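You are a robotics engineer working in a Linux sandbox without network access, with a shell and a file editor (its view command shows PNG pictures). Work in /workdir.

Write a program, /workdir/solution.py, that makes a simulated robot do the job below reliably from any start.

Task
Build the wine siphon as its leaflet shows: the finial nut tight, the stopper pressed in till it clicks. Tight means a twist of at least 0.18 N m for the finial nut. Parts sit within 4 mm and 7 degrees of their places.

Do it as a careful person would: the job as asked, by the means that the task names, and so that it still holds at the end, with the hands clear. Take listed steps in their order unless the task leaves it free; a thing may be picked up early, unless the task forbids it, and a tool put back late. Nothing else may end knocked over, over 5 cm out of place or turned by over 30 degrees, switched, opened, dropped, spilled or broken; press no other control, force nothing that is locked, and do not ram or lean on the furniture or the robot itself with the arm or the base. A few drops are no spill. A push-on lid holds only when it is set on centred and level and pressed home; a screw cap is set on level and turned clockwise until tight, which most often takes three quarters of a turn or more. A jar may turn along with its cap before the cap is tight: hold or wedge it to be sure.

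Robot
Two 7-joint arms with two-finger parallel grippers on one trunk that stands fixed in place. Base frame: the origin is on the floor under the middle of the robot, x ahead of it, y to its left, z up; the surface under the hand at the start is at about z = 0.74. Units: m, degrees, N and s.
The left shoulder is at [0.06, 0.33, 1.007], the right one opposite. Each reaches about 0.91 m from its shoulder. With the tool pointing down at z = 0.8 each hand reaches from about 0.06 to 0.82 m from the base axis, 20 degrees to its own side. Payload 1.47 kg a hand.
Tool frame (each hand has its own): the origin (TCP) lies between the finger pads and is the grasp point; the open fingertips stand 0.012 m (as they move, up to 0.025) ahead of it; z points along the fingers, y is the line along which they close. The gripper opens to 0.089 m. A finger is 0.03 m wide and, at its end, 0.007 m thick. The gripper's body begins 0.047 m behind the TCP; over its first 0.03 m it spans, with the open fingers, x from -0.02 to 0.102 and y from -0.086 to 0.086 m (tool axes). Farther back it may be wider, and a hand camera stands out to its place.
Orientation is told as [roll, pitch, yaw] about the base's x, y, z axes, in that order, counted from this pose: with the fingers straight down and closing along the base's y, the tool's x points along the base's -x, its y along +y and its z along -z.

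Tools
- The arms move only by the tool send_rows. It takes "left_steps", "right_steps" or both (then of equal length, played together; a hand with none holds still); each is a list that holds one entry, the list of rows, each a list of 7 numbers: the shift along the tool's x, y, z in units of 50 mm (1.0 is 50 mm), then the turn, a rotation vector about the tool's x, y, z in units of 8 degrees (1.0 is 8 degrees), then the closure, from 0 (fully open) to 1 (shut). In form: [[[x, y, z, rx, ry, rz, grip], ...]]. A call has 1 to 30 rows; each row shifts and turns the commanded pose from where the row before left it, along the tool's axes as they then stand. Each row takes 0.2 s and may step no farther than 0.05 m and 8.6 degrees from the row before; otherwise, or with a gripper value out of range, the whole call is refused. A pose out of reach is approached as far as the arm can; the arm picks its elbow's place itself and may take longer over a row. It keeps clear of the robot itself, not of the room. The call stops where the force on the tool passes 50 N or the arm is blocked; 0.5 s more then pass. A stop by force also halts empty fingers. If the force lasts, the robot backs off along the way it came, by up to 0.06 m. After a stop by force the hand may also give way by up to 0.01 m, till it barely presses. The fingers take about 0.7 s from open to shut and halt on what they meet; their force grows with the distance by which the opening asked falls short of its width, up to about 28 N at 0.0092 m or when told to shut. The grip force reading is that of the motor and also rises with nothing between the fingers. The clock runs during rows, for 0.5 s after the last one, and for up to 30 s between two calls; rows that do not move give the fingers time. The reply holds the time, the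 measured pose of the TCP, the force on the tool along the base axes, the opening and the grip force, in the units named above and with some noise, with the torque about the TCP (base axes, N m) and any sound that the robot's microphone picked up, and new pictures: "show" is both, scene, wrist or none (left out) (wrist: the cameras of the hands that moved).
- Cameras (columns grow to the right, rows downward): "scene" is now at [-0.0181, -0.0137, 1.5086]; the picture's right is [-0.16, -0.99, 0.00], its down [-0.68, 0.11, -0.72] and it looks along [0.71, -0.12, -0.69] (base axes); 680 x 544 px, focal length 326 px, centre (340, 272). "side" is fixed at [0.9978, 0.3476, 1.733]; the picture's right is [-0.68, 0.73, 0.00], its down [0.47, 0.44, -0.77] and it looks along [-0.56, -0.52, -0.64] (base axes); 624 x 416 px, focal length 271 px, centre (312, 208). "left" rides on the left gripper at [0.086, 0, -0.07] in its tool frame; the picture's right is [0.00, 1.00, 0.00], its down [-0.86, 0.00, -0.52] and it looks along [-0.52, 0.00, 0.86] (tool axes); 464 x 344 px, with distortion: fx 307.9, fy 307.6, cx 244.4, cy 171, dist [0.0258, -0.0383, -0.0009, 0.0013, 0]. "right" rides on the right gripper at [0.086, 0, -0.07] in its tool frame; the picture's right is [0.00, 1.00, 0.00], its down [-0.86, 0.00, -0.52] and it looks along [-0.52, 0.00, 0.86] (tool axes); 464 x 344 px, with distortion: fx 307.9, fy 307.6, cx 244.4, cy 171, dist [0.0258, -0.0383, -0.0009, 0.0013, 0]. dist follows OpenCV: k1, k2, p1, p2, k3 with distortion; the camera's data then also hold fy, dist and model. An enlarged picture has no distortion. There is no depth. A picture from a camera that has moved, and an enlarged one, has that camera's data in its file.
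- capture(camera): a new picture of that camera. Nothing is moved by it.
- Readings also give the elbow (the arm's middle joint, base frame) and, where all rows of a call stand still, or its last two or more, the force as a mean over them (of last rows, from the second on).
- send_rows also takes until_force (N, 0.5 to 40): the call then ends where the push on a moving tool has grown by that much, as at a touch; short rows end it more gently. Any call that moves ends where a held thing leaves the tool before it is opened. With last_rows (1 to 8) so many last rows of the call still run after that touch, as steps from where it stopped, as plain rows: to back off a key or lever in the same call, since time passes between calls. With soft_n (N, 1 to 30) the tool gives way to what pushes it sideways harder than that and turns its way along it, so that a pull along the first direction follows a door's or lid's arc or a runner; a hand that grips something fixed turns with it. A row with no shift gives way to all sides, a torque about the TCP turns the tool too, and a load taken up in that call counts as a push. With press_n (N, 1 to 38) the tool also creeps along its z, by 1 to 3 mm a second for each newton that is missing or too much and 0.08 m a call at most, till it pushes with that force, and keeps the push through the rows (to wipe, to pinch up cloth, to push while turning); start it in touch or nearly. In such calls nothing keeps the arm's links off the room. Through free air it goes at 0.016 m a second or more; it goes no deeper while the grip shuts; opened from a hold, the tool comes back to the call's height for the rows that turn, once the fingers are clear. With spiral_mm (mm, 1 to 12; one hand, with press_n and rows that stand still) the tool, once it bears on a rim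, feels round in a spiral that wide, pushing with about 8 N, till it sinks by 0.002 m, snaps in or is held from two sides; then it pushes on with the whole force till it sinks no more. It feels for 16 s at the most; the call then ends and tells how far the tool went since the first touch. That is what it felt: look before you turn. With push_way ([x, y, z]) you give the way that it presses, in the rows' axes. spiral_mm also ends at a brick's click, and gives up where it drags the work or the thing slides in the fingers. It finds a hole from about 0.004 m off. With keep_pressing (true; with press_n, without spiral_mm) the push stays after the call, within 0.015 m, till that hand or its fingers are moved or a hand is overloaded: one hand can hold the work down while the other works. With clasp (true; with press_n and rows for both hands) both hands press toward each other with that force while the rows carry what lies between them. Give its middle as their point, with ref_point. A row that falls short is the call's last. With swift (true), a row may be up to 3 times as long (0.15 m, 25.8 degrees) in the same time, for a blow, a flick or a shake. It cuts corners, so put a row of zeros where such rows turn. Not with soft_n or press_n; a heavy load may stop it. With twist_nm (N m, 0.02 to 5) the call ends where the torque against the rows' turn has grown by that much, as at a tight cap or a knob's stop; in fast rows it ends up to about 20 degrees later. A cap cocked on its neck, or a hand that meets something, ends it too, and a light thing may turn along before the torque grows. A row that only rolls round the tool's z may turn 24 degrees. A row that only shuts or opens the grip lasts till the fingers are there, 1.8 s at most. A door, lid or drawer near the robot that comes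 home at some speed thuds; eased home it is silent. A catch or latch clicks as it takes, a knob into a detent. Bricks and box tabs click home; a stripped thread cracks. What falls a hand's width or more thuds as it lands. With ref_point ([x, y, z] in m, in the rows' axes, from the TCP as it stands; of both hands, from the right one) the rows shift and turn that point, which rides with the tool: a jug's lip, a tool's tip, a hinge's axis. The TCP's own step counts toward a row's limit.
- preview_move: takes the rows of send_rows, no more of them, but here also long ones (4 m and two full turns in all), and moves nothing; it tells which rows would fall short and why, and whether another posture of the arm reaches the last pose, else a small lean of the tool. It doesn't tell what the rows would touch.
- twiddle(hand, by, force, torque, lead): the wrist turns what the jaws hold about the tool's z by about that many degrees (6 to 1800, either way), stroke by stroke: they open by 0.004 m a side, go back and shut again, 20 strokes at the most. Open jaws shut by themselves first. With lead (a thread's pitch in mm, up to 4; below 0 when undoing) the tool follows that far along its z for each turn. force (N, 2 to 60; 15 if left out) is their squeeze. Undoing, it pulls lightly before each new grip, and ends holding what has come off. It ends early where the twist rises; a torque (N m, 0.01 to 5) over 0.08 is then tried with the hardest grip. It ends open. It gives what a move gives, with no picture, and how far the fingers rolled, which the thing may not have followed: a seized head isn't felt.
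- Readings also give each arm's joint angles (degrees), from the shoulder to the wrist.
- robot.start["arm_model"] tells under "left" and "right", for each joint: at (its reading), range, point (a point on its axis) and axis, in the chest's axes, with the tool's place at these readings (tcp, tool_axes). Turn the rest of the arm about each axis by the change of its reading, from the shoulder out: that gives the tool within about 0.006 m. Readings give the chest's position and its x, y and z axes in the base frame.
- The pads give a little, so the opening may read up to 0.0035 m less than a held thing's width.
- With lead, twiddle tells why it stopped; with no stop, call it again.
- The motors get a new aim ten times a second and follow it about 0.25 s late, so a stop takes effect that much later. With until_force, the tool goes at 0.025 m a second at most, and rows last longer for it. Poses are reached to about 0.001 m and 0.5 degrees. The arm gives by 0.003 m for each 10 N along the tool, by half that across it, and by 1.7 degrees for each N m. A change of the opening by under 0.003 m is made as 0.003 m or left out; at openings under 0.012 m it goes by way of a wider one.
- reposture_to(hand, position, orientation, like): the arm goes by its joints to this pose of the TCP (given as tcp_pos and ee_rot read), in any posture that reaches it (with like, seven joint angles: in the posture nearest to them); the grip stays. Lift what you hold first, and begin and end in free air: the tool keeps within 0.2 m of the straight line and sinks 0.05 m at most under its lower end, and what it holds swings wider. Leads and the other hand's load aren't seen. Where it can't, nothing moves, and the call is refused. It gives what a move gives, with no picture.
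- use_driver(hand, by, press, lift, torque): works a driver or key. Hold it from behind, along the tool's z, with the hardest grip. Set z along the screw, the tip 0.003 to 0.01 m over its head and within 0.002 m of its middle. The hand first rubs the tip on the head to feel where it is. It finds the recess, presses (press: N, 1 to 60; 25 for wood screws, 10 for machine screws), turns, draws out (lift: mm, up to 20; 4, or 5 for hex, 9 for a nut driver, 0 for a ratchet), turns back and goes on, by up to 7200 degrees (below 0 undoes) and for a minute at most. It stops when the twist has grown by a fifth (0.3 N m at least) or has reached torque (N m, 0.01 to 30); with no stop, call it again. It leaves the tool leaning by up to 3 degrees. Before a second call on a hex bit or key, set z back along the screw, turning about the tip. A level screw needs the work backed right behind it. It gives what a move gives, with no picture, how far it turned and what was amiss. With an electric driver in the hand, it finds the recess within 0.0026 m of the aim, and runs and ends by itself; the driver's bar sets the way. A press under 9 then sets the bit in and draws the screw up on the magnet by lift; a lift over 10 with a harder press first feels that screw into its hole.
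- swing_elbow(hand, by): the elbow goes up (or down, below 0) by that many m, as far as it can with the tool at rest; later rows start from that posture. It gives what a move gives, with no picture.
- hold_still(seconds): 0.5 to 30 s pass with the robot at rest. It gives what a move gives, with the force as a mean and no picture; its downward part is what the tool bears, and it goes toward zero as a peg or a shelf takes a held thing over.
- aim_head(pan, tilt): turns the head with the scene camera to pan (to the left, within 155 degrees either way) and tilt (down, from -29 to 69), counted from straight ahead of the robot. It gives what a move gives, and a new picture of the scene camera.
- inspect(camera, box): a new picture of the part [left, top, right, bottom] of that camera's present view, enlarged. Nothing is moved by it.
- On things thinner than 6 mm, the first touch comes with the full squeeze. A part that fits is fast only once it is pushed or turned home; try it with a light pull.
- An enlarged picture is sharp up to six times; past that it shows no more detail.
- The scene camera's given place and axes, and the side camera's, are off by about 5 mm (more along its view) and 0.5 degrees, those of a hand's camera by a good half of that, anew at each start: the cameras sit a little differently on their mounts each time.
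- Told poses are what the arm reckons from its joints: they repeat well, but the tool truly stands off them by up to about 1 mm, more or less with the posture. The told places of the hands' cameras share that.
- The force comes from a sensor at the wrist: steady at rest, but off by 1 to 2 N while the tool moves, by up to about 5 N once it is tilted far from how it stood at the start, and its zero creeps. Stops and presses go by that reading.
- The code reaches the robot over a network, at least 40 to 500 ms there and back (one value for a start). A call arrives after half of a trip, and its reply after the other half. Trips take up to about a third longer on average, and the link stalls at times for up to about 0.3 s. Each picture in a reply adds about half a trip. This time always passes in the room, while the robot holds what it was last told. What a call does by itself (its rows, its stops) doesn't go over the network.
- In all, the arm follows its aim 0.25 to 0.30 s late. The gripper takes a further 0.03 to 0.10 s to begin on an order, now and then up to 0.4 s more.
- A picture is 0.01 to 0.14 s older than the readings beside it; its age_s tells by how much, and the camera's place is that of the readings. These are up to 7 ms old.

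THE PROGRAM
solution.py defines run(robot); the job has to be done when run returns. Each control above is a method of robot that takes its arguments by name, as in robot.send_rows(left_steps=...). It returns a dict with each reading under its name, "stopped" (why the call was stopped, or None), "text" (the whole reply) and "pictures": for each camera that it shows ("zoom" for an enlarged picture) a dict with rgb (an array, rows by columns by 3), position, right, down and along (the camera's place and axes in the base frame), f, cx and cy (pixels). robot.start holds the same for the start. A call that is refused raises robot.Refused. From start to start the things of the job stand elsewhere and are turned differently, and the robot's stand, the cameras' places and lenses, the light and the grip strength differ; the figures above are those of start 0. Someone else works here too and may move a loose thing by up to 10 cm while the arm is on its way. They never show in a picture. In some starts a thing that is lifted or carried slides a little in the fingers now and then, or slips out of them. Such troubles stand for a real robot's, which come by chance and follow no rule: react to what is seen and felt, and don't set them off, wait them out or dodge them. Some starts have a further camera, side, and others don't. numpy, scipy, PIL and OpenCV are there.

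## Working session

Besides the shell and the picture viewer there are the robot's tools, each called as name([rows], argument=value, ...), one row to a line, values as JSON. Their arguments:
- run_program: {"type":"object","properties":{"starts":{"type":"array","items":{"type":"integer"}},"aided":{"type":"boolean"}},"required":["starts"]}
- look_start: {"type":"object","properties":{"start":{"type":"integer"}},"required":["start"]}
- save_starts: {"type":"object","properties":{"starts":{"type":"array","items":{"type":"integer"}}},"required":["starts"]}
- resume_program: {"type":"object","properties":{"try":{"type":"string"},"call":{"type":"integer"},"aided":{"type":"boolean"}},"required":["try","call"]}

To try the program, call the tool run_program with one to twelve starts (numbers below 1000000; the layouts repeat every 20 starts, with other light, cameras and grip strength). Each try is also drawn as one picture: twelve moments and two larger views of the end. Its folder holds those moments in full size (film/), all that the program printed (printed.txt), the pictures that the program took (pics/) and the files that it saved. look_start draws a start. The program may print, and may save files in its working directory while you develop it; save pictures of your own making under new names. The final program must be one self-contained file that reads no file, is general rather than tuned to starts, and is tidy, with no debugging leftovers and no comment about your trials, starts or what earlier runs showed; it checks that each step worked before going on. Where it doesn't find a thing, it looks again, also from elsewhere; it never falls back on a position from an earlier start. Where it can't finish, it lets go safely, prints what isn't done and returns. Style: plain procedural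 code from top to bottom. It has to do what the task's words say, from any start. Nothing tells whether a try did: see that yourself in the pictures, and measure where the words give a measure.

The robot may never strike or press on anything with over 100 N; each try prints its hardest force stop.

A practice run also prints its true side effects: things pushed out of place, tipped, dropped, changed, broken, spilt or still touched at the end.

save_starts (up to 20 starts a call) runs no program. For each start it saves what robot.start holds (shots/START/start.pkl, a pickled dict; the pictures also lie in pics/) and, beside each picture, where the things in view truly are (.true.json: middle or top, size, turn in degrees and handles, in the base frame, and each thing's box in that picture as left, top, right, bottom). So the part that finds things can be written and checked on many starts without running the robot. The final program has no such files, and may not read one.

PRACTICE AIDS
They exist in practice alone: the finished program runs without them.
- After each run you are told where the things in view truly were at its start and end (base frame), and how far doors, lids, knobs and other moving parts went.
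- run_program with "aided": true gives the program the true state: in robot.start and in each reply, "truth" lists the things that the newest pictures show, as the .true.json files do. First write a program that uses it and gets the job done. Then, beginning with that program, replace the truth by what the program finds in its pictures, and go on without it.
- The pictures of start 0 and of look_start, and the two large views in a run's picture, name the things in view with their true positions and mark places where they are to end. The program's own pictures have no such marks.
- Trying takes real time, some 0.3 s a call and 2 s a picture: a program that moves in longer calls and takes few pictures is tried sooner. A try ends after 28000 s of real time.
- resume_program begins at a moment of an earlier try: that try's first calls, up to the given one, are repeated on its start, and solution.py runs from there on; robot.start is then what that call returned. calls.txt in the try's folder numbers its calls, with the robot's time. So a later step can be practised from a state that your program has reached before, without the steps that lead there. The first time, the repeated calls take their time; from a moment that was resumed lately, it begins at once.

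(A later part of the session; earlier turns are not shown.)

```bash
cd /workdir/dev; cat src/20_vision* 
```

```text
# ---------------------------------------------------------------- measuring in pictures

def softened(rgb):
    return cv2.GaussianBlur(np.sqrt(rgb.astype(np.float32) + 8) * 16, (0, 0), 0.9)


def edge_field(image):
    """For each pixel the doubled direction across an edge, at length 1 on a clear one."""
    gx, gy = (cv2.Sobel(image, cv2.CV_32F, *order, scale=1 / 8) for order in ((1, 0), (0, 1)))
    field = np.dstack([(gx * gx - gy * gy).sum(axis=2), 2 * (gx * gy).sum(axis=2)])
    return field / (cv2.dilate(np.linalg.norm(field, axis=2), np.ones((5, 5))) + 12)[..., None]


def view_of(picture, hand, tool, gap):
    camera = pose(picture['position'], np.column_stack([picture['right'], picture['down'], picture['along']]))
    image = softened(picture['rgb'])
    return dict(camera=camera @ ARMS[hand]['mount'], f=picture['f'], image=image, field=edge_field(image),
                centre=np.array([picture['cx'], picture['cy']]) - 0.5, rgb=picture['rgb'], hand=hand, tool=tool,
                fingers=carry(tool, finger_mesh(gap)[1]))


def project(view, points):
    inside = (np.asarray(points) - view['camera'][:3, 3]) @ view['camera'][:3, :3]
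    return inside[..., :2] / np.maximum(inside[..., 2:], 1e-3) * view['f'] + view['centre']


def in_frame(view, pixels):
    return np.all((pixels > 4) & (pixels < np.array(view['rgb'].shape[1::-1]) - 5), axis=-1)


def read_off(image, pixels):
    return cv2.remap(image, pixels.astype(np.float32), None, cv2.INTER_LINEAR)


def hidden(points, faces, eye):
    a, b, c = (faces[:, k] - eye for k in range(3))
    normals = np.cross(b - a, c - a)
    depths = (normals * a).sum(axis=1)
    front = depths < -1e-14
    a, b, c, rays = a[front], b[front], c[front], points - eye
    inside = (rays @ np.cross(a, b).T <= 0) & (rays @ np.cross(b, c).T <= 0) & (rays @ np.cross(c, a).T <= 0)
    return (inside & (depths[front] > rays @ normals[front].T * 0.995)).any(axis=1)


def outline_points(mesh, eye, spacing, others, creases=True):
    """Points on the edges of a mesh that show from eye, and the edges' directions, with the mesh on their right."""
    edges, faces = mesh
    towards = eye - (edges[:, 0] + edges[:, 1]) / 2
    first, second = ((towards * edges[:, k]).sum(axis=1) > 0 for k in (2, 3))
    sharp = creases & ((edges[:, 2] * edges[:, 3]).sum(axis=1) < 0.8)
    edges = np.where(first[:, None, None], edges[:, :2], edges[:, 1::-1])[(first != second) | (sharp & first & second)]
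    lengths = np.linalg.norm(edges[:, 1] - edges[:, 0], axis=1)
    ends = np.cumsum(lengths)
    spacing = max(spacing, ends[-1] / 600)
    wanted = np.arange(spacing / 2, ends[-1], spacing)
    which = np.searchsorted(ends, wanted)
    directions = (edges[which, 1] - edges[which, 0]) / lengths[which, None]
    points = edges[which, 1] - directions * (ends[which] - wanted)[:, None]
    shown = ~hidden(points, np.concatenate([faces, *others]), eye)
    return points[shown], directions[shown]


def expected_edges(view, mesh, frame, others, creases):
    """Where a mesh's edges fall in a view, their normals, and how they shift as the frame moves or grows."""
    eye = view['camera'][:3, 3]
    spacing = 3 * np.linalg.norm(frame[:3, 3] - eye) / view['f']
    points, directions = outline_points(mesh, eye, spacing, [*others, view['fingers']], creases)
    kept = in_frame(view, project(view, points))
    points, directions = points[kept], directions[kept]
    pixels = project(view, points)
    normals = (project(view, points + 1e-4 * directions) - pixels) @ [[0, 1], [-1, 0]]
    normals /= np.linalg.norm(normals, axis=1, keepdims=True) + 1e-12
    motions = [axis / 1000 for axis in frame[:3, :3].T]
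    motions += [np.cross(axis, points - frame[:3, 3]) * math.radians(1) for axis in frame[:3, :3].T]
    motions += [(points - frame[:3, 3]) / 100]
    shifts = np.stack([(project(view, points + 0.01 * m) - pixels) * 100 for m in motions])
    return pixels, normals, shifts


def doubled(normals):
    return np.stack([normals[:, 0] ** 2 - normals[:, 1] ** 2, 2 * normals[:, 0] * normals[:, 1]], axis=1)


def best_offset(sights, spread):
    """A coarse search within the spread for the offset that lays most edges on edges."""
    parents = np.zeros((1, 6))
    for blur, scale, count in ((2.5, 1, 1200), (1.3, 0.22, 800), (1.0, 0.07, 300)):
        trials = parents[RANDOM.integers(len(parents), size=count)] + RANDOM.normal(size=(count, 6)) * scale
        trials[:len(parents)] = parents
        score, used = 0, 0
        for view, (pixels, normals, shifts) in sights:
            some = slice(None, None, 1 + len(pixels) // 120)
            moved = pixels[some] + np.tensordot(trials * spread, shifts[:6, some], 1)
            field = cv2.GaussianBlur(view['field'], (0, 0), blur) * (0.6 + 0.6 * blur)
            score = score + (read_off(field, moved) * doubled(normals[some])).sum(axis=(1, 2))
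            used += len(pixels[some])
        score = score / used - 0.004 * (trials ** 2 * (spread > 0)).sum(axis=1)
        parents = trials[np.argsort(-score)[:12]]
    return parents[0] * spread


def edge_misses(view, pixels, normals, reach):
    """How far along each normal the nearest clear edge lies, how strong it is, and how much it brightens."""
    steps = np.arange(-reach - 2, reach + 2.1, 0.5)
    line = pixels[:, None] + steps[:, None] * normals[:, None]
    aside = (normals @ [[0, 1], [-1, 0]])[:, None]
    profile = sum(read_off(view['image'], line + k * aside) for k in (-1.5, 0, 1.5)) / 3
    slope = np.linalg.norm(profile[:, 4:] - profile[:, :-4], axis=2) / 2
    before, here, after = slope[:, :-2], slope[:, 1:-1], slope[:, 2:]
    merit = np.sqrt(here) * np.exp(-(steps[3:-3] / reach) ** 2) * ((here >= before) & (here > after))
    at = np.arange(len(pixels)), merit.argmax(axis=1)
    between = 0.25 * (before[at] - after[at]) / np.minimum(before[at] - 2 * here[at] + after[at], -1e-6)
    behind, ahead = (profile[at[0], at[1] + k].sum(axis=1) for k in (0, 6))
    return (steps[3:-3][at[1]] + np.clip(between, -0.5, 0.5), here[at] * (merit[at] > 0),
            (ahead - behind) / (ahead + behind + 1))


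def fit(views, mesh, guess, spread, others=(), frame=None, creases=True, size=0.015):
    """The pose near guess at which the mesh's edges lie on those in the views, and the share that do.

    spread is how far it may be off: three shifts (mm) and three turns (degrees) in the frame's axes.
    The mesh's size may be off by the share size, and bright areas may bleed into dark ones.
    """
    spread = np.array([*spread, size * 100], float)
    frame = pose(guess[:3, 3]) if frame is None else frame
    offset, where, share = np.zeros(7), guess, 0.0
    for reach in (None, 3.5, 2.5, 2):
        middle = pose(carry(frame, offset[:3] / 1000), frame[:3, :3])
        there = placed(mesh, where)
        there[0][:, :2] += (there[0][:, :2] - middle[:3, 3]) * offset[6] / 100
        there[1][:] += (there[1] - middle[:3, 3]) * offset[6] / 100
        sights = [(view, expected_edges(view, there, middle, others, creases)) for view in views]
        sights = [sight for sight in sights if len(sight[1][0]) >= 12]
        if not sights:
            return guess, 0.0
        if reach is None:
            offset[:6] = best_offset(sights, spread[:6])
        else:
            rows, misses, weights, clear = [], [], [], []
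            for view, (pixels, normals, shifts) in sights:
                miss, strength, rise = edge_misses(view, pixels, normals, reach)
                rows.append(np.column_stack([(shifts * normals).sum(axis=2).T * spread, 0.5 * rise]))
                misses.append(miss + 0.7 * rise)
                weights.append(strength ** 2 / (strength ** 2 + 16) * min(1, 60 / len(miss)))
                agrees = read_off(view['field'], (pixels + miss[:, None] * normals)[None])[0] * doubled(normals)
                clear.append(np.clip(agrees.sum(axis=1) * 2, 0, 1))
            rows, misses, weights = np.vstack(rows), np.concatenate(misses), np.concatenate(weights)
            step, pull = np.zeros(8), np.r_[offset / np.maximum(spread, 1e-9), 0]
            for _ in range(6):
                trust = 2 * weights / (1 + ((misses - rows @ step) / (0.3 * reach)) ** 2)
                step = np.linalg.solve(rows.T * trust @ rows + np.eye(8), rows.T @ (trust * misses) - pull)
            share = float(np.mean(np.concatenate(clear) * np.exp(-((misses - rows @ step) / 1.6) ** 2)))
            offset = offset + step[:7] * spread
        where = frame @ pose(offset[:3] / 1000, turn(*offset[3:6])) @ np.linalg.inv(frame) @ guess
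    return where, share


def shift_camera(hand, views, by):
    ARMS[hand]['mount'] = ARMS[hand]['mount'] @ by
    for view in views:
        view['camera'] = view['camera'] @ by


def calibrate(hand, views):
    """Corrects the told place of a hand's camera by where its open fingers show in the views."""
    seen = [dict(view, camera=np.linalg.inv(view['tool']) @ view['camera'], fingers=np.zeros((0, 3, 3)))
            for view in views]
    camera = seen[0]['camera']
    fits = [fit(seen, finger_mesh(WIDEST, False), pose(camera[:3, 2] * depth), (2.5, 2.5, 4, 0.15, 0.15, 0.15),
                frame=camera, creases=False, size=0) for depth in (-0.006, 0, 0.006)]
    found, share = max(fits, key=lambda result: result[1])
    if share > 0.45:
        shift_camera(hand, views, np.linalg.inv(camera) @ np.linalg.inv(found) @ camera)
    note('mount', hand, round(share, 2), (ARMS[hand]['mount'][:3, 3] * 1000).round(1))
```

```bash
cd /workdir/dev; cat src/25_find*
```

```text
# ---------------------------------------------------------------- finding things on the table

CELL = 0.002
GRID = (432, 720)
CORNER = np.array([0.1, -0.8])
CELLS = np.stack(np.meshgrid(*map(np.arange, GRID), indexing='ij'), axis=2) * CELL + CORNER


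def disc(radius):
    return cv2.getStructuringElement(cv2.MORPH_ELLIPSE, (2 * radius + 1, 2 * radius + 1))


def grown(mask, radius):
    return cv2.dilate(mask.astype(np.uint8), disc(radius)) > 0


def painted(shape, triangles):
    mask = np.zeros(shape, np.uint8)
    for triangle in np.clip(triangles, -3000, 3000).round().astype(np.int32):
        cv2.fillConvexPoly(mask, triangle, 1)
    return mask


def footprint(mesh):
    """The cells under a mesh, its holes included."""
    mask = painted(GRID, ((mesh[1][..., :2] - CORNER) / CELL)[..., ::-1])
    outlines, _ = cv2.findContours(mask, cv2.RETR_EXTERNAL, cv2.CHAIN_APPROX_SIMPLE)
    return cv2.drawContours(mask, outlines, -1, 1, -1) > 0


def from_above(view, level, left_out=()):
    """The view laid flat on a level over the table, and the cells that it shows past what is left out."""
    eye, height = view['camera'][:3, 3], TABLE + level
    lens = np.array([[view['f'], 0, view['centre'][0]], [0, view['f'], view['centre'][1]], [0, 0, 1]])
    warp = lens @ view['camera'][:3, :3].T @ np.column_stack([[0, CELL, 0], [CELL, 0, 0], [*CORNER, height] - eye])
    covered = painted(view['rgb'].shape[:2], project(view, np.concatenate([view['fingers'], *left_out])))
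    clear = cv2.erode(255 - 255 * covered, disc(5), borderValue=0)
    smooth = cv2.GaussianBlur(view['image'], (0, 0), max(0.3, 0.4 * CELL * view['f'] / (eye[2] - height) - 0.5))
    image, shown = (cv2.warpPerspective(layer, warp, GRID[::-1], flags=cv2.INTER_LINEAR | cv2.WARP_INVERSE_MAP)
                    for layer in (smooth, clear))
    near = np.hypot(*(CELLS - eye[:2]).T).T < 1.7 * (eye[2] - height)
    return np.maximum(image, 1), (shown > 250) & near


def edge_map(views, level):
    total, count = np.zeros((*GRID, 2), np.float32), np.full(GRID, 0.5, np.float32)
    for view in views:
        image, shown = from_above(view, level)
        total += edge_field(image) * shown[..., None]
        count += shown
    return cv2.GaussianBlur(total / count[..., None], (0, 0), 0.7)


def tint(image):
    return np.log(image[..., ::2] / image[..., 1:2])


def wood_tint(views):
    """The tint of the table's top, as it shows around the foot."""
    plate = footprint(placed(SHAPES['foot'], PLACES['foot']))
    around = grown(plate, 25) & ~grown(plate, 10)
    flat = [from_above(view, 0) for view in views]
    return np.median(np.concatenate([tint(image[shown & around]) for image, shown in flat]), axis=0)


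def bare_wood(views):
    """The cells where some view shows the table's top: smooth, wide and of its tint."""
    bare = np.zeros(GRID, bool)
    for view in views:
        image, shown = from_above(view, 0)
        slope = sum((cv2.Sobel(image, cv2.CV_32F, *order, scale=1 / 8) ** 2).sum(axis=2) for order in ((1, 0), (0, 1)))
        calm, tints, wood = shown & (slope < 90), tint(cv2.blur(image, (3, 3))), STATE['wood']
        for _ in range(3):
            alike = calm & (np.linalg.norm(tints - wood, axis=2) < 0.05)
            wood = np.median(tints[alike], axis=0) if alike.any() else wood
        alike = cv2.morphologyEx(alike.astype(np.uint8), cv2.MORPH_OPEN, disc(1))
        _, labels, stats, _ = cv2.connectedComponentsWithStats(alike, connectivity=4)
        bare |= (labels > 0) & (stats[labels, cv2.CC_STAT_AREA] > 500)
    return bare


def proposals(views, mesh, period, region, bare=None):
    """Likely poses of a mesh that stands on the table: its outline shows, with bare wood around it."""
    points, directions = outline_points(mesh, np.array([0.001, 0.002, 5]), CELL / 2, [])
    flat = abs(directions[:, 2]) < 0.5
    level = np.median(points[flat, 2])
    kept = flat & (abs(points[:, 2] - level) < 0.0055)
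    layers = [(edge_map(views, level).view(np.complex64)[..., 0], points[kept] @ [1, 1j, 0],
               (directions[kept] @ [1, 1j, 0]) ** 2 / kept.sum(), 2)]
    if bare is not None:
        under = footprint(placed(mesh, pose([0.5, 0, 0])))
        around = grown(under, 12) & ~grown(under, 6)
        weights = 0.2 * around / around.sum() - 0.2 * under / under.sum()
        layers.append((bare.astype(np.float32), CELLS[weights != 0] @ [1, 1j] - 0.5, weights[weights != 0], 0))
    spectra = [fft.fft2(layer[0]) for layer in layers]
    best, best_yaw = np.full(GRID, -1, np.float32), np.zeros(GRID)
    for yaw in np.arange(0, math.radians(period or 1), 0.006 / abs(points[:, :2]).max()):
        product = 0
        for spectrum, (_, places, weights, spin) in zip(spectra, layers):
            template = np.zeros(GRID, np.complex64)
            at = np.round(places * np.exp(1j * yaw) / -CELL)
            np.add.at(template, (at.real.astype(int), at.imag.astype(int)), weights * np.exp(1j * spin * yaw))
            product = product + spectrum * fft.fft2(template)
        score = fft.ifft2(product).real
        best_yaw[score > best] = math.degrees(yaw)
        best = np.maximum(best, score)
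    best[~region] = -1
    found = []
    for _ in range(3):
        cell = np.unravel_index(best.argmax(), GRID)
        found.append((pose([*CELLS[cell], TABLE], turn(z=best_yaw[cell])), best[cell]))
        cv2.circle(best, (int(cell[1]), int(cell[0])), 10, -1, -1)
    return found


def best_views(views, mesh, count=4):
    """The views that show most of the mesh from nearest."""
    points = mesh[0][:, 0]
    merits = []
    for view in views:
        eye = view['camera'][:3, 3]
        shown = (in_frame(view, project(view, points)) & ~hidden(points, view['fingers'], eye)).mean()
        merits.append((shown > 0.4) * shown ** 2 / np.linalg.norm(points.mean(axis=0) - eye))
    return [views[k] for k in np.argsort(merits)[::-1][:count] if merits[k] > 0]


def colour_miss(views, name, mesh):
    """How far the colour inside the mesh's outline lies outside of what the part shows."""
    if name not in TINTS:
        return 0
    misses = []
    for view in views:
        inside, fingers = (painted(view['rgb'].shape[:2], project(view, faces)) for faces in (mesh[1], view['fingers']))
        if (inside > fingers).any():
            shade = np.median(tint(view['image'][inside > fingers]), axis=0) - STATE['wood']
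            misses.append(np.linalg.norm(shade - TINTS[name][:2]) - TINTS[name][2])
    return max(0, min(misses, default=0))


def scenery(*without):
    return [placed(SHAPES[name], where) for name, where in PLACES.items() if name not in without]


def with_riders(name):
    """The shape of a thing together with the parts that it carries."""
    return joined(SHAPES[name], *(placed(SHAPES[part], np.linalg.inv(PLACES[name]) @ PLACES[part])
                                  for part in RIDERS.get(name, ())))


def record(name, where):
    for part in RIDERS.get(name, ()):
        PLACES[part] = where @ np.linalg.inv(PLACES[name]) @ PLACES[part]
    PLACES[name] = where


def unlist(name):
    for riders in RIDERS.values():
        riders[:] = [part for part in riders if part != name]


def find(name, views, bare, region=True, least=0.3):
    """Searches the views for a thing on the table, in each way that it can rest, and records its place."""
    others = scenery(name, *RIDERS.get(name, ()))
    region = np.broadcast_to(region, GRID) & ~grown(sum(map(footprint, others), np.zeros(GRID)), 2)
    results = []
    for rest in [pose(), *[resting(name, turn(y=90))] * (name == 'nut')]:
        shape = placed(with_riders(name), rest)
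        period = PERIODS.get(name, 0) if abs(rest[2, 2]) > 0.9 else 360
        for guess, score in proposals(views, shape, period, region, bare):
            for flip in range(0, max(period, 1), 180):
                start = guess @ pose(axes=turn(z=flip))
                near = best_views(views, placed(shape, start))
                spread = (3, 3, 0, 0, 0, (period > 0) * 0.3 / abs(shape[1][..., :2]).max())
                where, share = fit(near, shape, start, spread, [mesh[1] for mesh in others])
                share -= 2 * colour_miss(near, name, placed(shape, where))
                results.append((share + score, share, where @ rest))
    _, share, where = max(results, key=lambda result: result[0])
    note('find', name, [np.round(r[:2], 2).tolist() for r in sorted(results, key=lambda r: -r[0])[:3]], where[:3, 3].round(4))
    if share > least:
        record(name, where)
        unlist(name)
    return share > least


def calibrate_depth(hand, views):
    """Slides a hand's camera along its axis until the things that it shows stand on the table."""
    views, slides = [view for view in views if view['hand'] == hand], []
    for name in ('foot', 'holder', 'cork', 'arm', 'leaf', 'dish'):
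        others = [mesh[1] for mesh in scenery(name)]
        for view in best_views(views, placed(SHAPES[name], PLACES[name])):
            where, share = fit([view], SHAPES[name], PLACES[name], (4, 4, 5, 0.3, 0.3, 1), others, size=0)
            slides += [(TABLE - where[2, 3]) / view['camera'][2, 2]] * (share > 0.5) * (2 if name == 'foot' else 1)
    shift_camera(hand, views, pose([0, 0, np.median([0, *slides])]))
    note('depth', hand, (np.sort(slides) * 1000).round(1))


# ---------------------------------------------------------------- finding a part that has fallen

VOXEL = 0.004
TILE = 64       # the width in voxels of the patch that is searched at a time
TILES = list(itertools.product((0.4, 0.62, 0.8), np.arange(-0.66, 0.7, 0.22)))


def middle_of(name):
    return (SHAPES[name][1].min(axis=(0, 1)) + SHAPES[name][1].max(axis=(0, 1))) / 2


def centre_of(name, where):
    return carry(where, middle_of(name))


def resting(name, axes):
    """The pose of a part that is turned so, with its middle over the origin and its lowest point at height 0."""
    return pose([*(axes @ -middle_of(name))[:2], -(SHAPES[name][1] @ axes[2]).min()], axes)


def attitudes(name):
    """Ways in which a part may lie, so close together that its outline changes little from one to the next."""
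    step = min(15, math.degrees(0.022 / np.ptp(SHAPES[name][1], axis=(0, 1)).max()))
    if name in DROOPS:
        slants = [turn(), *(turn(z=way) @ turn(y=14) @ turn(z=-way) for way in range(0, 360, 60))]
        return [turn(z=yaw) @ slant for yaw in np.arange(0, 360, step) for slant in slants]
    tilts = [*RESTS[name], *np.arange(step, min(max(RESTS[name]) + 31, 170), step)]
    return [turn(z=yaw) @ turn(y=tilt) for tilt in tilts
            for yaw in np.arange(0, 360, step / max(math.sin(math.radians(tilt)), 0.01))]


def tilt_of(where):
    return angle_between(where[:3, 2], [0, 0, 1])


def novel(view, name):
    """The view without the edges of known things, and with the way towards more of a part's colour on each edge."""
    signal = np.log(view['image']) @ np.float32(COLOURS[name])
    contrast = np.dstack([cv2.Sobel(signal, cv2.CV_32F, *order, scale=1 / 8) for order in ((1, 0), (0, 1))])
    contrast /= (cv2.dilate(np.linalg.norm(contrast, axis=2), np.ones((5, 5))) + 0.08)[..., None]
    unknown = 1 - grown(painted(signal.shape, project(view, view['fingers'])), 2).astype(np.uint8)
    for mesh in scenery(name):
        for pixel in project(view, outline_points(mesh, view['camera'][:3, 3], 0.002, [])[0]).clip(-9, 9999):
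            cv2.circle(unknown, pixel.round().astype(int).tolist(), 2, 0, -1)
    return dict(view, field=view['field'] * unknown[..., None], contrast=contrast * unknown[..., None])


def silhouette(view, mesh, spacing, others=()):
    """Points on the silhouette of a mesh, and weights that read off the contrast and the edge field there."""
    points, directions = outline_points(mesh, view['camera'][:3, 3], spacing, others, creases=False)
    inward = (project(view, points + 1e-4 * directions) - project(view, points)) @ [1j, -1]
    weights = np.column_stack([inward, 0.5 * inward ** 2 / (abs(inward) + 1e-9)]).conj() / (abs(inward).sum() + 1e-9)
    return points, weights.astype(np.complex64)


def evidence(view, blur):
    return cv2.GaussianBlur(np.dstack([view['contrast'], view['field']]), (0, 0), blur) * max(blur, 1)


def fallen_proposals(name, views, place):
    """Likely poses of a part around a place, on the table or on what stands there, with their scores."""
    reach = math.ceil(np.linalg.norm(SHAPES[name][1] - middle_of(name), axis=2).max() / VOXEL) + 1
    steps = (np.arange(TILE + 2 * reach) - TILE // 2 - reach) * VOXEL
    ground = np.stack(np.meshgrid(steps, steps, indexing='ij'), axis=2) + place
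    spots = ground[reach:-reach, reach:-reach]
    support = cv2.dilate(known_heights(name), disc(reach))[cells_under(spots.reshape(-1, 2))].reshape(TILE, TILE)
    levels = np.arange(0, support.max() + 0.005, 2 * VOXEL)
    prior = -0.03 * (levels > 0)[:, None, None] - (levels[:, None, None] > support + 0.005)
    volumes = []
    for view in views:
        fields = evidence(view, 2.5) / len(views)
        volume = np.stack([read_off(fields, project(view, np.dstack([ground, np.full(ground.shape[:2], height)])))
                           for height in TABLE + VOXEL * np.arange(2 * len(levels) + 2 * reach)])
        volume = np.moveaxis(volume.view(np.complex64), 3, 0).copy()
        volumes.append(sliding_window_view(volume, (2, 2 * len(levels), TILE, TILE))[0, ..., ::2, :, :])
    found = []
    for axes in attitudes(name):
        where, score = pose([*place, TABLE]) @ resting(name, axes), prior
        mesh = placed(SHAPES[name], where)
        for view, volume in zip(views, volumes):
            points, weights = silhouette(view, mesh, reach * VOXEL / 6)
            x, y, z = (np.round((points - [*place, TABLE]) / VOXEL).astype(int) + [reach, reach, 0]).T
            score = score + np.tensordot(weights, volume[z, x, y], 2).real
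        level, *cell = np.unravel_index(score.argmax(), score.shape)
        found.append((score.max(), pose([*(spots[tuple(cell)] - place), levels[level]]) @ where))
    return found


def fit_fallen(name, views, where, spreads):
    """Measures a part near a pose. Gives how well it shows there, and its pose."""
    near, others = best_views(views, placed(SHAPES[name], where)), [mesh[1] for mesh in scenery(name)]
    for spread in spreads:
        where, merit = fit(near, SHAPES[name], where, spread, others, pose(centre_of(name, where)), size=0.007)
    for view in near:
        points, weights = silhouette(view, placed(SHAPES[name], where), 0.002, others)
        if len(points):
            fields = read_off(evidence(view, 0.5), project(view, points)[None]).view(np.complex64)
            merit += (fields * weights).real.sum() / len(near)
    return merit, where


def find_fallen(name, views, places, guesses=()):
    """Searches the views for a part at the guessed poses and, however it lies, near the places. Records its pose."""
    views, heights, proposed = [novel(view, name) for view in views], cv2.erode(known_heights(name), disc(1)), []
    for place in places:
        near = best_views(views, placed(SHAPES[name], pose([*place, TABLE])), 3)
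        proposed += fallen_proposals(name, near, place) if near else []
    proposed = [where for _, where in sorted(proposed, key=lambda proposal: -proposal[0])]
    stable = [where for where in proposed if round(tilt_of(where)) in RESTS[name]]
    results = [(merit + 0.25, where) for guess in guesses
               for merit, where in [fit_fallen(name, views, guess, [(1.5, 1.5, 0.5, 1, 1, 3)])]]
    for starts, bonus, spreads in ((stable[:8], 0.15, [(3, 3, 1.5, 0.3, 0.3, 6), (1, 1, 1, 0.3, 0.3, 2)]),
                                   (proposed[:16], 0, [(3, 3, 4, 6, 6, 6), (1, 1, 2, 3, 3, 3)])):
        for merit, where in (fit_fallen(name, views, start, spreads) for start in starts):
            under, _ = outline_points(placed(SHAPES[name], where), where[:3, 3] - [0.001, 0.002, 5], 0.002, [])
            buried = np.clip(TABLE + heights[cells_under(under)] - under[:, 2] - 0.002, 0, 0.008).mean()
            over = carry(where, SHAPES[name][1])[..., 2].min() - TABLE
            results.append((merit + bonus - 300 * buried, pose([0, 0, -over * (over < 0.002)]) @ where))
    merit, where = max(results, key=lambda result: result[0], default=(0, None))
    note('fallen', name, [(round(float(r[0]), 2), centre_of(name, r[1]).round(3).tolist(), round(tilt_of(r[1]))) for r in sorted(results, key=lambda r: -r[0])[:2]], [round(float(r[0]), 2) for r in results[:len(guesses)]])
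    if merit > 0.75:
        PLACES[name] = where
        unlist(name)
    return merit > 0.75


# ---------------------------------------------------------------- what stands in the way

def foreign_heights(views, bare):
    """Heights for all that is no part of the siphon, and the cells free of it. Deep things rise like leaflets."""
    known = np.concatenate([mesh[1] for mesh in scenery()])
    shown, past = (np.any([from_above(view, 0, left_out)[1] for view in views], axis=0) for left_out in ((), [known]))
    front = np.median(bare.argmax(axis=0)[bare.any(axis=0)]).astype(int)
    left = GRID[1] - np.median(bare[front:front + 150, ::-1].argmax(axis=1)).astype(int)
    foreign = (~grown(bare, 1) & (past | ~shown) & ~grown(sum(map(footprint, scenery())), 4)).astype(np.uint8)
    foreign[:front], foreign[:, left:] = 0, 0
    foreign = cv2.morphologyEx(foreign, cv2.MORPH_OPEN, disc(4))
    foreign = cv2.morphologyEx(foreign, cv2.MORPH_CLOSE, np.ones((1, 41)))
    wide = cv2.morphologyEx(foreign, cv2.MORPH_OPEN, np.ones((1, 91)))
    foreign |= np.maximum.accumulate(wide, axis=0)
    depth = np.zeros(GRID, np.float32)
    for row in range(1, GRID[0]):
        depth[row] = (depth[row - 1] + CELL) * foreign[row]
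    free = grown(bare | (sum(map(footprint, scenery())) > 0), 5) & (foreign == 0)
    return np.clip(2.7 * depth, 0.055, 0.28) * foreign, free


def known_heights(*without):
    heights = np.zeros(GRID, np.float32)
    faces = np.concatenate([mesh[1] for mesh in scenery(*without)])
    faces = faces[np.cross(faces[:, 1] - faces[:, 0], faces[:, 2] - faces[:, 0])[:, 2] > 0]
    for face in faces[np.argsort(faces[..., 2].max(axis=1))]:
        corners = ((face[:, :2] - CORNER) / CELL)[:, ::-1].round().astype(np.int32)
        cv2.fillConvexPoly(heights, corners, face[:, 2].max() - TABLE)
    return heights


def height_map(*without):
    """How high things stand over the table: with a narrow, a middling and a wide margin around them."""
    heights = np.maximum(known_heights(*without), STATE['foreign'])
    return [cv2.dilate(heights, disc(radius)) for radius in (1, 4, 10)]


def cells_under(points):
    return tuple(np.clip(((points[:, :2] - CORNER) / CELL).round().astype(int), 0, np.array(GRID) - 1).T)


def clearance(heights, points):
    return float((points[:, 2] - TABLE - heights[cells_under(points)]).min())


def box_points(spacing, *limits):
    """Points on the faces of a box, and of its mirror image across the gap. Given in mm, kept in m."""
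    axes = [np.linspace(low, high, math.ceil((high - low) / spacing) + 1) for low, high in limits]
    points = np.stack(np.meshgrid(*axes), axis=3).reshape(-1, 3)
    points = points[((points == points.min(axis=0)) | (points == points.max(axis=0))).any(axis=1)]
    return np.vstack([points, points * [1, -1, 1]]) / 1000


def hand_points(gap):
    """The fingers and the rest of the hand, as points in the tool's frame."""
    tip, inside = finger_reach(gap) * 1000, gap * 500
    fingers = [box_points(5, (-15.5, 15.5), (inside, inside + 7), (tip - 40, tip)),
               box_points(5, (-8, 8), (inside + 7, inside + 14), (-40, tip - 10))]
    body = [box_points(9, (-13, 13), (inside, inside + 42), (-65, tip - 48)),
            box_points(12, (-24, 34), (0, 54), (-110, -47)), box_points(12, (34, 110), (0, 20), (-100, -56)),
            box_points(14, (-58, 40), (0, 45), (-160, -84)), box_points(18, (-50, 50), (0, 50), (-290, -160))]
    return np.vstack(fingers), np.vstack(body)
```

```bash
cd /workdir/dev; cat src/30_motion* src/40_plan*
```

```text
# ---------------------------------------------------------------- moving the arms

def call(control, **arguments):
    try:
        STATE['reply'] = getattr(STATE['robot'], control)(**arguments)
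    except STATE['robot'].Refused as refusal:
        raise Trouble(f'{control} was refused: {refusal}') from None
    STATE['heard'] += str(STATE['reply'].get('heard') or '')
    return STATE['reply']


def reading(hand, name):
    return np.array(STATE['reply'][f'{hand}_{name}'])


def measured_pose(hand):
    axes = Rotation.from_euler('xyz', reading(hand, 'ee_rot'), degrees=True).as_matrix()
    return pose(reading(hand, 'tcp_pos'), axes @ np.diag([-1.0, 1.0, -1.0]))


def shoulder(hand):
    return np.array([0.06, 0.33 * SIDE[hand], 1.007])


def bearing(hand, place):
    return heading(np.asarray(place)[:3] - shoulder(hand))


def stance_of(tool, near_yaw):
    """The stance nearest to a tool pose, with its yaw counted on from near_yaw."""
    yaw = near_yaw + wrap(heading(tool[:3, 1]) - 90 - near_yaw)
    pitch = math.degrees(math.atan2(tool[:3, 2] @ turn(z=yaw)[:, 0], -tool[2, 2]))
    return np.array([*tool[:3, 3], yaw, pitch])


def adopt_measured(hand):
    """Goes on from where the hand is. The last joint tells how far its yaw is wound."""
    tool = measured_pose(hand)
    wound = SIDE[hand] * (reading(hand, 'joint angles')[6] + 160)
    ARMS[hand]['aim'], ARMS[hand]['stance'] = tool, stance_of(tool, bearing(hand, tool[:3, 3]) + wound)


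def rows_through(start, stances, grip):
    rows = []
    for stance in stances:
        goal = tool_pose(stance)
        step = np.linalg.inv(start) @ goal
        spin = Rotation.from_matrix(step[:3, :3]).as_rotvec(degrees=True)
        rows.append([*(step[:3, 3] / 0.05).tolist(), *(spin / 8).tolist(), grip])
        start = goal
    return rows


def along_way(way, marks, wanted):
    return np.stack([np.interp(wanted, marks, column) for column in way.T], axis=1)


def follow(hand, way, pace=0.03, **options):
    """Leads the hand through the stances, pace metres a row. Tells why it stopped, if it did."""
    arm = ARMS[hand]
    way = np.vstack([arm['stance'], way])
    legs = np.diff(way, axis=0)
    lengths = np.maximum(np.linalg.norm(legs[:, :3], axis=1) / pace, np.linalg.norm(legs[:, 3:], axis=1) / 7.5)
    marks = np.concatenate([[0], np.cumsum(lengths + 1e-6)])
    bounds = np.linspace(0, marks[-1], math.ceil(marks[-1] / 26) + 1)
    for begin, end in zip(bounds, bounds[1:]):
        count = math.ceil(end - begin) + 2
        speeds = np.minimum(1, np.minimum(np.arange(1, count + 1), np.arange(count, 0, -1)) / 2.5)
        stances = along_way(way, marks, begin + np.cumsum(speeds) / speeds.sum() * (end - begin))
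        rows = rows_through(arm['aim'], [*stances, stances[-1], stances[-1]], arm['grip'])
        stopped = call('send_rows', **{hand + '_steps': [rows]}, **options)['stopped']
        if stopped:
            passed = along_way(way, marks, np.linspace(begin, end, 2000))
            nearest = passed[np.argmin(np.linalg.norm(passed[:, :3] - reading(hand, 'tcp_pos'), axis=1))]
            if "row's line" in stopped:
                arm['stance'], arm['aim'] = nearest, tool_pose(nearest)
            else:
                adopt_measured(hand)
            return stopped
        arm['stance'], arm['aim'] = stances[-1], tool_pose(stances[-1])
    return None


def stance_error(hand, stance):
    return stance - stance_of(measured_pose(hand), stance[3])


def move(hand, way, pace=0.03):
    """A move through free air that has to arrive."""
    goal = np.atleast_2d(way)[-1]
    for _ in range(2):
        stopped = follow(hand, way, pace)
        if stopped:
            raise Trouble(f'the {hand} hand was stopped: {stopped}')
        error = stance_error(hand, goal)
        if np.linalg.norm(error[:3]) < 0.003 and np.linalg.norm(error[3:]) < 2:
            return
        call('hold_still', seconds=0.5)
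        adopt_measured(hand)
        way = goal
    raise Trouble(f'the {hand} hand falls short of {np.round(goal, 3)}')


def set_grip(hand, gap):
    """Opens the fingers to gap, or shuts them with 0. Returns the opening that results."""
    ARMS[hand]['grip'] = float(np.clip(1 - gap / WIDEST, 0, 1))
    call('send_rows', **{hand + '_steps': [[[0, 0, 0, 0, 0, 0, ARMS[hand]['grip']]] * 2]})
    return float(reading(hand, 'finger_gap'))


# ---------------------------------------------------------------- planning

FOREARM = np.array([(along, across, 0.17 * along - 0.06) for along in np.arange(-0.03, 0.28, 0.03)
                    for across in np.arange(-0.12, 0.13, 0.03) if abs(across) < 0.1 + 0.1 * along])


def wound_by(hand, stance):
    return SIDE[hand] * (stance[3] - bearing(hand, stance))


def strain(hand, stance):
    """0 for a stance well within the arm's range, 1 near its limit."""
    tool = tool_pose(stance)
    back = shoulder(hand) - carry(tool, [0, 0, -0.247])
    along = back @ tool[:3, 2]
    stretch = math.hypot(along, np.linalg.norm(back - along * tool[:3, 2]) - 0.076)
    across = max(-SIDE[hand] * stance[1], SIDE[hand] * back[1] - 0.33)
    return max(0, (stretch - 0.56) / 0.075, (0.25 - math.hypot(*back[:2])) / 0.08, (across - 0.12) / 0.09,
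               (abs(wound_by(hand, stance) - 157) - 115) / 25)


def forearm_points(hand, tool):
    """Points under the wrist and under all ways that the forearm may take from there."""
    wrist = carry(tool, [0, 0, -0.247])
    back = shoulder(hand) - wrist
    inward = back - back @ tool[:3, 2] * tool[:3, 2]
    return carry(pose(wrist + 0.076 * inward / np.linalg.norm(inward), turn(z=heading(back))), FOREARM)


def room(hand, stance, maps, points):
    """How far the hand could sink from a stance before its fingers, its body or the forearm came too near something."""
    tool = tool_pose(stance)
    return min(clearance(maps[0], carry(tool, points[0])), clearance(maps[1], carry(tool, points[1])) - 0.006,
               clearance(maps[2], forearm_points(hand, tool)))


def vantage(hand, stance, rise, tilts=(1,)):
    """A stance over the given one, as high and as nearly upright as the arm's range and the room allow."""
    maps, points = height_map(ARMS[hand]['holds']), hand_points(WIDEST * (1 - ARMS[hand]['grip']))
    for tilt, share in itertools.product(tilts, (1, 0.7, 0.4)):
        above = raised(stance, rise * share) * [1, 1, 1, 1, tilt]
        if strain(hand, above) <= 1 and room(hand, above, maps, points) > 0.005:
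            break
    return above


def lacking(hand, stance, maps, points):
    """How far a stance has to be raised for the points and the forearm to pass well over everything."""
    tool = tool_pose(stance)
    return max(0, 0.02 - clearance(maps[2], np.vstack([carry(tool, points), forearm_points(hand, tool)])))


def route(hand, start, goal, maps, points):
    """Stances from start to goal that keep the points over everything and the arm in range, or None."""
    def drawn_in(stance):
        reach = stance[:2] - shoulder(hand)[:2]
        return np.array([*(shoulder(hand)[:2] + reach * 0.45 / np.linalg.norm(reach)), *stance[2:]])

    limit = max(1, strain(hand, start), strain(hand, goal)) + 0.1
    for corners in ([start, goal], [start, drawn_in(start), drawn_in(goal), goal]):
        way = np.vstack([np.linspace(a, b, math.ceil(max(abs(b - a) / [0.012, 0.012, 0.03, 5, 4])) + 2)
                         for a, b in zip(corners, corners[1:])])
        way[:, 2] += [lacking(hand, stance, maps, points) for stance in way]
        way[:, 2] = np.minimum(np.maximum.accumulate(way[:, 2]), np.maximum.accumulate(way[::-1, 2])[::-1])
        if max(strain(hand, stance) for stance in way) <= limit:
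            return np.vstack([way, goal])
    return None


def in_reach(hand, stances):
    """Asks the robot whether the hand can follow these stances from where it is."""
    way = np.vstack([ARMS[hand]['stance'], stances])
    marks = np.cumsum(np.r_[0, np.linalg.norm(np.diff(way, axis=0) / [1, 1, 1, 250, 100], axis=1) + 1e-6])
    rows = rows_through(ARMS[hand]['aim'], along_way(way, marks, np.linspace(0, marks[-1], 31)[1:]), ARMS[hand]['grip'])
    try:
        text = STATE['robot'].preview_move(**{hand + '_steps': [rows]})['text']
    except STATE['robot'].Refused:
        return True
    if 'fall short' in text: note('preview', text[text.index('fall short'):][:200])
    return 'fall short' not in text


def grip_point(name):
    return np.array([GRIPS[name][0], 0, GRIPS[name][1]]) / 1000


def upright(where):
    return where[2, 2] > 0.7


def on_end(where):
    return abs(where[2, 2]) > 0.7


def leans(where, yaw):
    """How far a part's axis leans along a heading, and how far across it."""
    along, across, up = where[:3, 2] @ turn(z=yaw)
    return math.degrees(math.atan2(along, up)), math.degrees(math.asin(min(1, abs(across))))


def pad_spot(name, *holds):
    """The point of the tool that meets a part's grip point, with the pads' corners clear in each pose and pitch."""
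    across, back = np.meshgrid(np.arange(-11, 11.1, 0.5), np.arange(0, 14, 0.25))
    merit = np.minimum(back, 0.35 * (15.5 - abs(across))) + 0.01 * back
    for where, pitch in holds:
        below, lean = GRIPS[name][1] - GRIPS[name][2], math.radians(pitch)
        if name not in DROOPS and not near_seat(name, where):
            below = (carry(where, grip_point(name))[2] - TABLE) * 1000 - 2.5
        merit[15.5 * abs(math.sin(lean)) - across * math.sin(lean) + back * math.cos(lean) > below] = -1
    best = merit.argmax()
    spot = np.array([across.flat[best] / 1000, 0, finger_reach(GRIPS[name][3] / 1000) - back.flat[best] / 1000])
    return spot if merit.flat[best] > 1 else None


def stance_at(name, where, spot, yaw, pitch):
    return np.array([*(carry(where, grip_point(name)) - tool_pose([0, 0, 0, yaw, pitch])[:3, :3] @ spot), yaw, pitch])


def facing(where):
    """The heading of a standing part's x axis, or of a lying part's bottom."""
    return heading(where[:3, 0] if on_end(where) else -where[:3, 2])


def top_over_pads(name, where, stance):
    lowest = carry(tool_pose(stance), hand_points(GRIPS[name][3] / 1000)[0])[:, 2].min()
    return carry(where, SHAPES[name][1])[..., 2].max() - lowest


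def seat_of(name):
    parent, mouth, depth = SEATS[name][:3]
    base = PLACES[parent] if parent == 'foot' or parent in RIDERS['foot'] else seat_of(parent)
    return pose(carry(base, np.array(mouth) / 1000) - [0, 0, depth / 1000],
                turn(z=facing(PLACES['foot']) + SEAT_YAWS.get(name, 0)))


def near_seat(name, where):
    return np.linalg.norm(where[:3, 3] - seat_of(name)[:3, 3]) < 0.015


def slots_of(name):
    return [PLACES['holder'] @ IN_HOLDER[name]] if name in IN_HOLDER else []


def in_slot(name, where):
    return any(abs(slot - where)[:3, 3].max() < 0.005 and tilt_of(where) < 10 for slot in slots_of(name))


def depth_at(name, goal):
    """How deep a part goes in on its way to goal."""
    return SEATS[name][2] / 1000 if near_seat(name, goal) else 0.052 * in_slot(name, goal)


def tip_stance(point, yaw, pitch):
    """The stance that sets the lowest part of the shut fingertips on a point."""
    tip = tool_pose([0, 0, 0, yaw, pitch])[:3, :3] @ [np.clip(pitch / 500, -0.014, 0.014), 0, finger_reach(0)]
    return np.array([*(point - tip), yaw, pitch])


def rate(hand, stance, maps, points, rise, stroke=0):
    """Winds a stance into the wrist's range and tells how awkward it is, with room to rise and to turn."""
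    stance[3] += SIDE[hand] * (wrap(wound_by(hand, stance) - 157) + 157 - wound_by(hand, stance))
    effort = max(strain(hand, stance - [0, 0, 0, stroke, 0]), strain(hand, raised(stance, rise)))
    if effort > 1.13 or room(hand, stance, maps, points) < 0:
        return math.inf, stance
    tight = clearance(maps[2], carry(tool_pose(stance), points[1])) < 0.015
    return effort ** 2 + 2 * (effort > 1) + 0.5 * tight + abs(wound_by(hand, stance) - 60) / 600, stance


def options(name, where, goal, maps):
    """Ways to take a part where it is and to set it at goal, best first: cost, hand, both stances, the pads' spot."""
    points, screwing = hand_points(GRIPS[name][4] / 1000), name == 'nut' and near_seat(name, goal)
    step = {'arm': 180, 'leaf': 90, 'post': 90}.get(name, 15) if on_end(where) else 180
    rise, found, ends = depth_at(name, goal) + 0.03, [], {}
    for hand, offset, extra in itertools.product(SIDE, range(0, 360, step), (0, 11, -11, 22, -22, 33, -33, 44, -44)):
        along, across = leans(where, facing(where) + offset)
        tipping = 4 * round(wrap(along - leans(goal, facing(goal) + offset)[0]) / 4)
        pitch = extra - tipping / (1 if screwing else 2)
        if across > (20 if name in PERIODS else 8) or max(abs(pitch), abs(pitch + tipping)) > 57 or (screwing and extra):
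            continue
        spot = pad_spot(name, (where, pitch), (goal, pitch + tipping))
        if spot is None:
            continue
        first, grasp = rate(hand, stance_at(name, where, spot, facing(where) + offset, pitch), maps, points, 0.07)
        first += abs(pitch) / 30 + across / 20
        first += sum(0.3 + 0.3 * (abs(yaw - grasp[3]) < 40) for tried, yaw in STATE['failed'] if tried == hand)
        for spin in range(0, 360, PERIODS.get(name, 15) if upright(goal) else 360) if first < math.inf else ():
            key = hand, (offset + spin) % 360, pitch + tipping, *spot
            if key not in ends:
                release = stance_at(name, goal, spot, facing(goal) + offset + spin, pitch + tipping)
                ends[key] = rate(hand, release, maps, points, rise, 100 * screwing)
            second, release = ends[key]
            if second < math.inf:
                found.append((first + second + abs(release[3] - grasp[3]) / 600, hand, grasp, release, spot))
    return sorted(found, key=lambda option: option[0])
```

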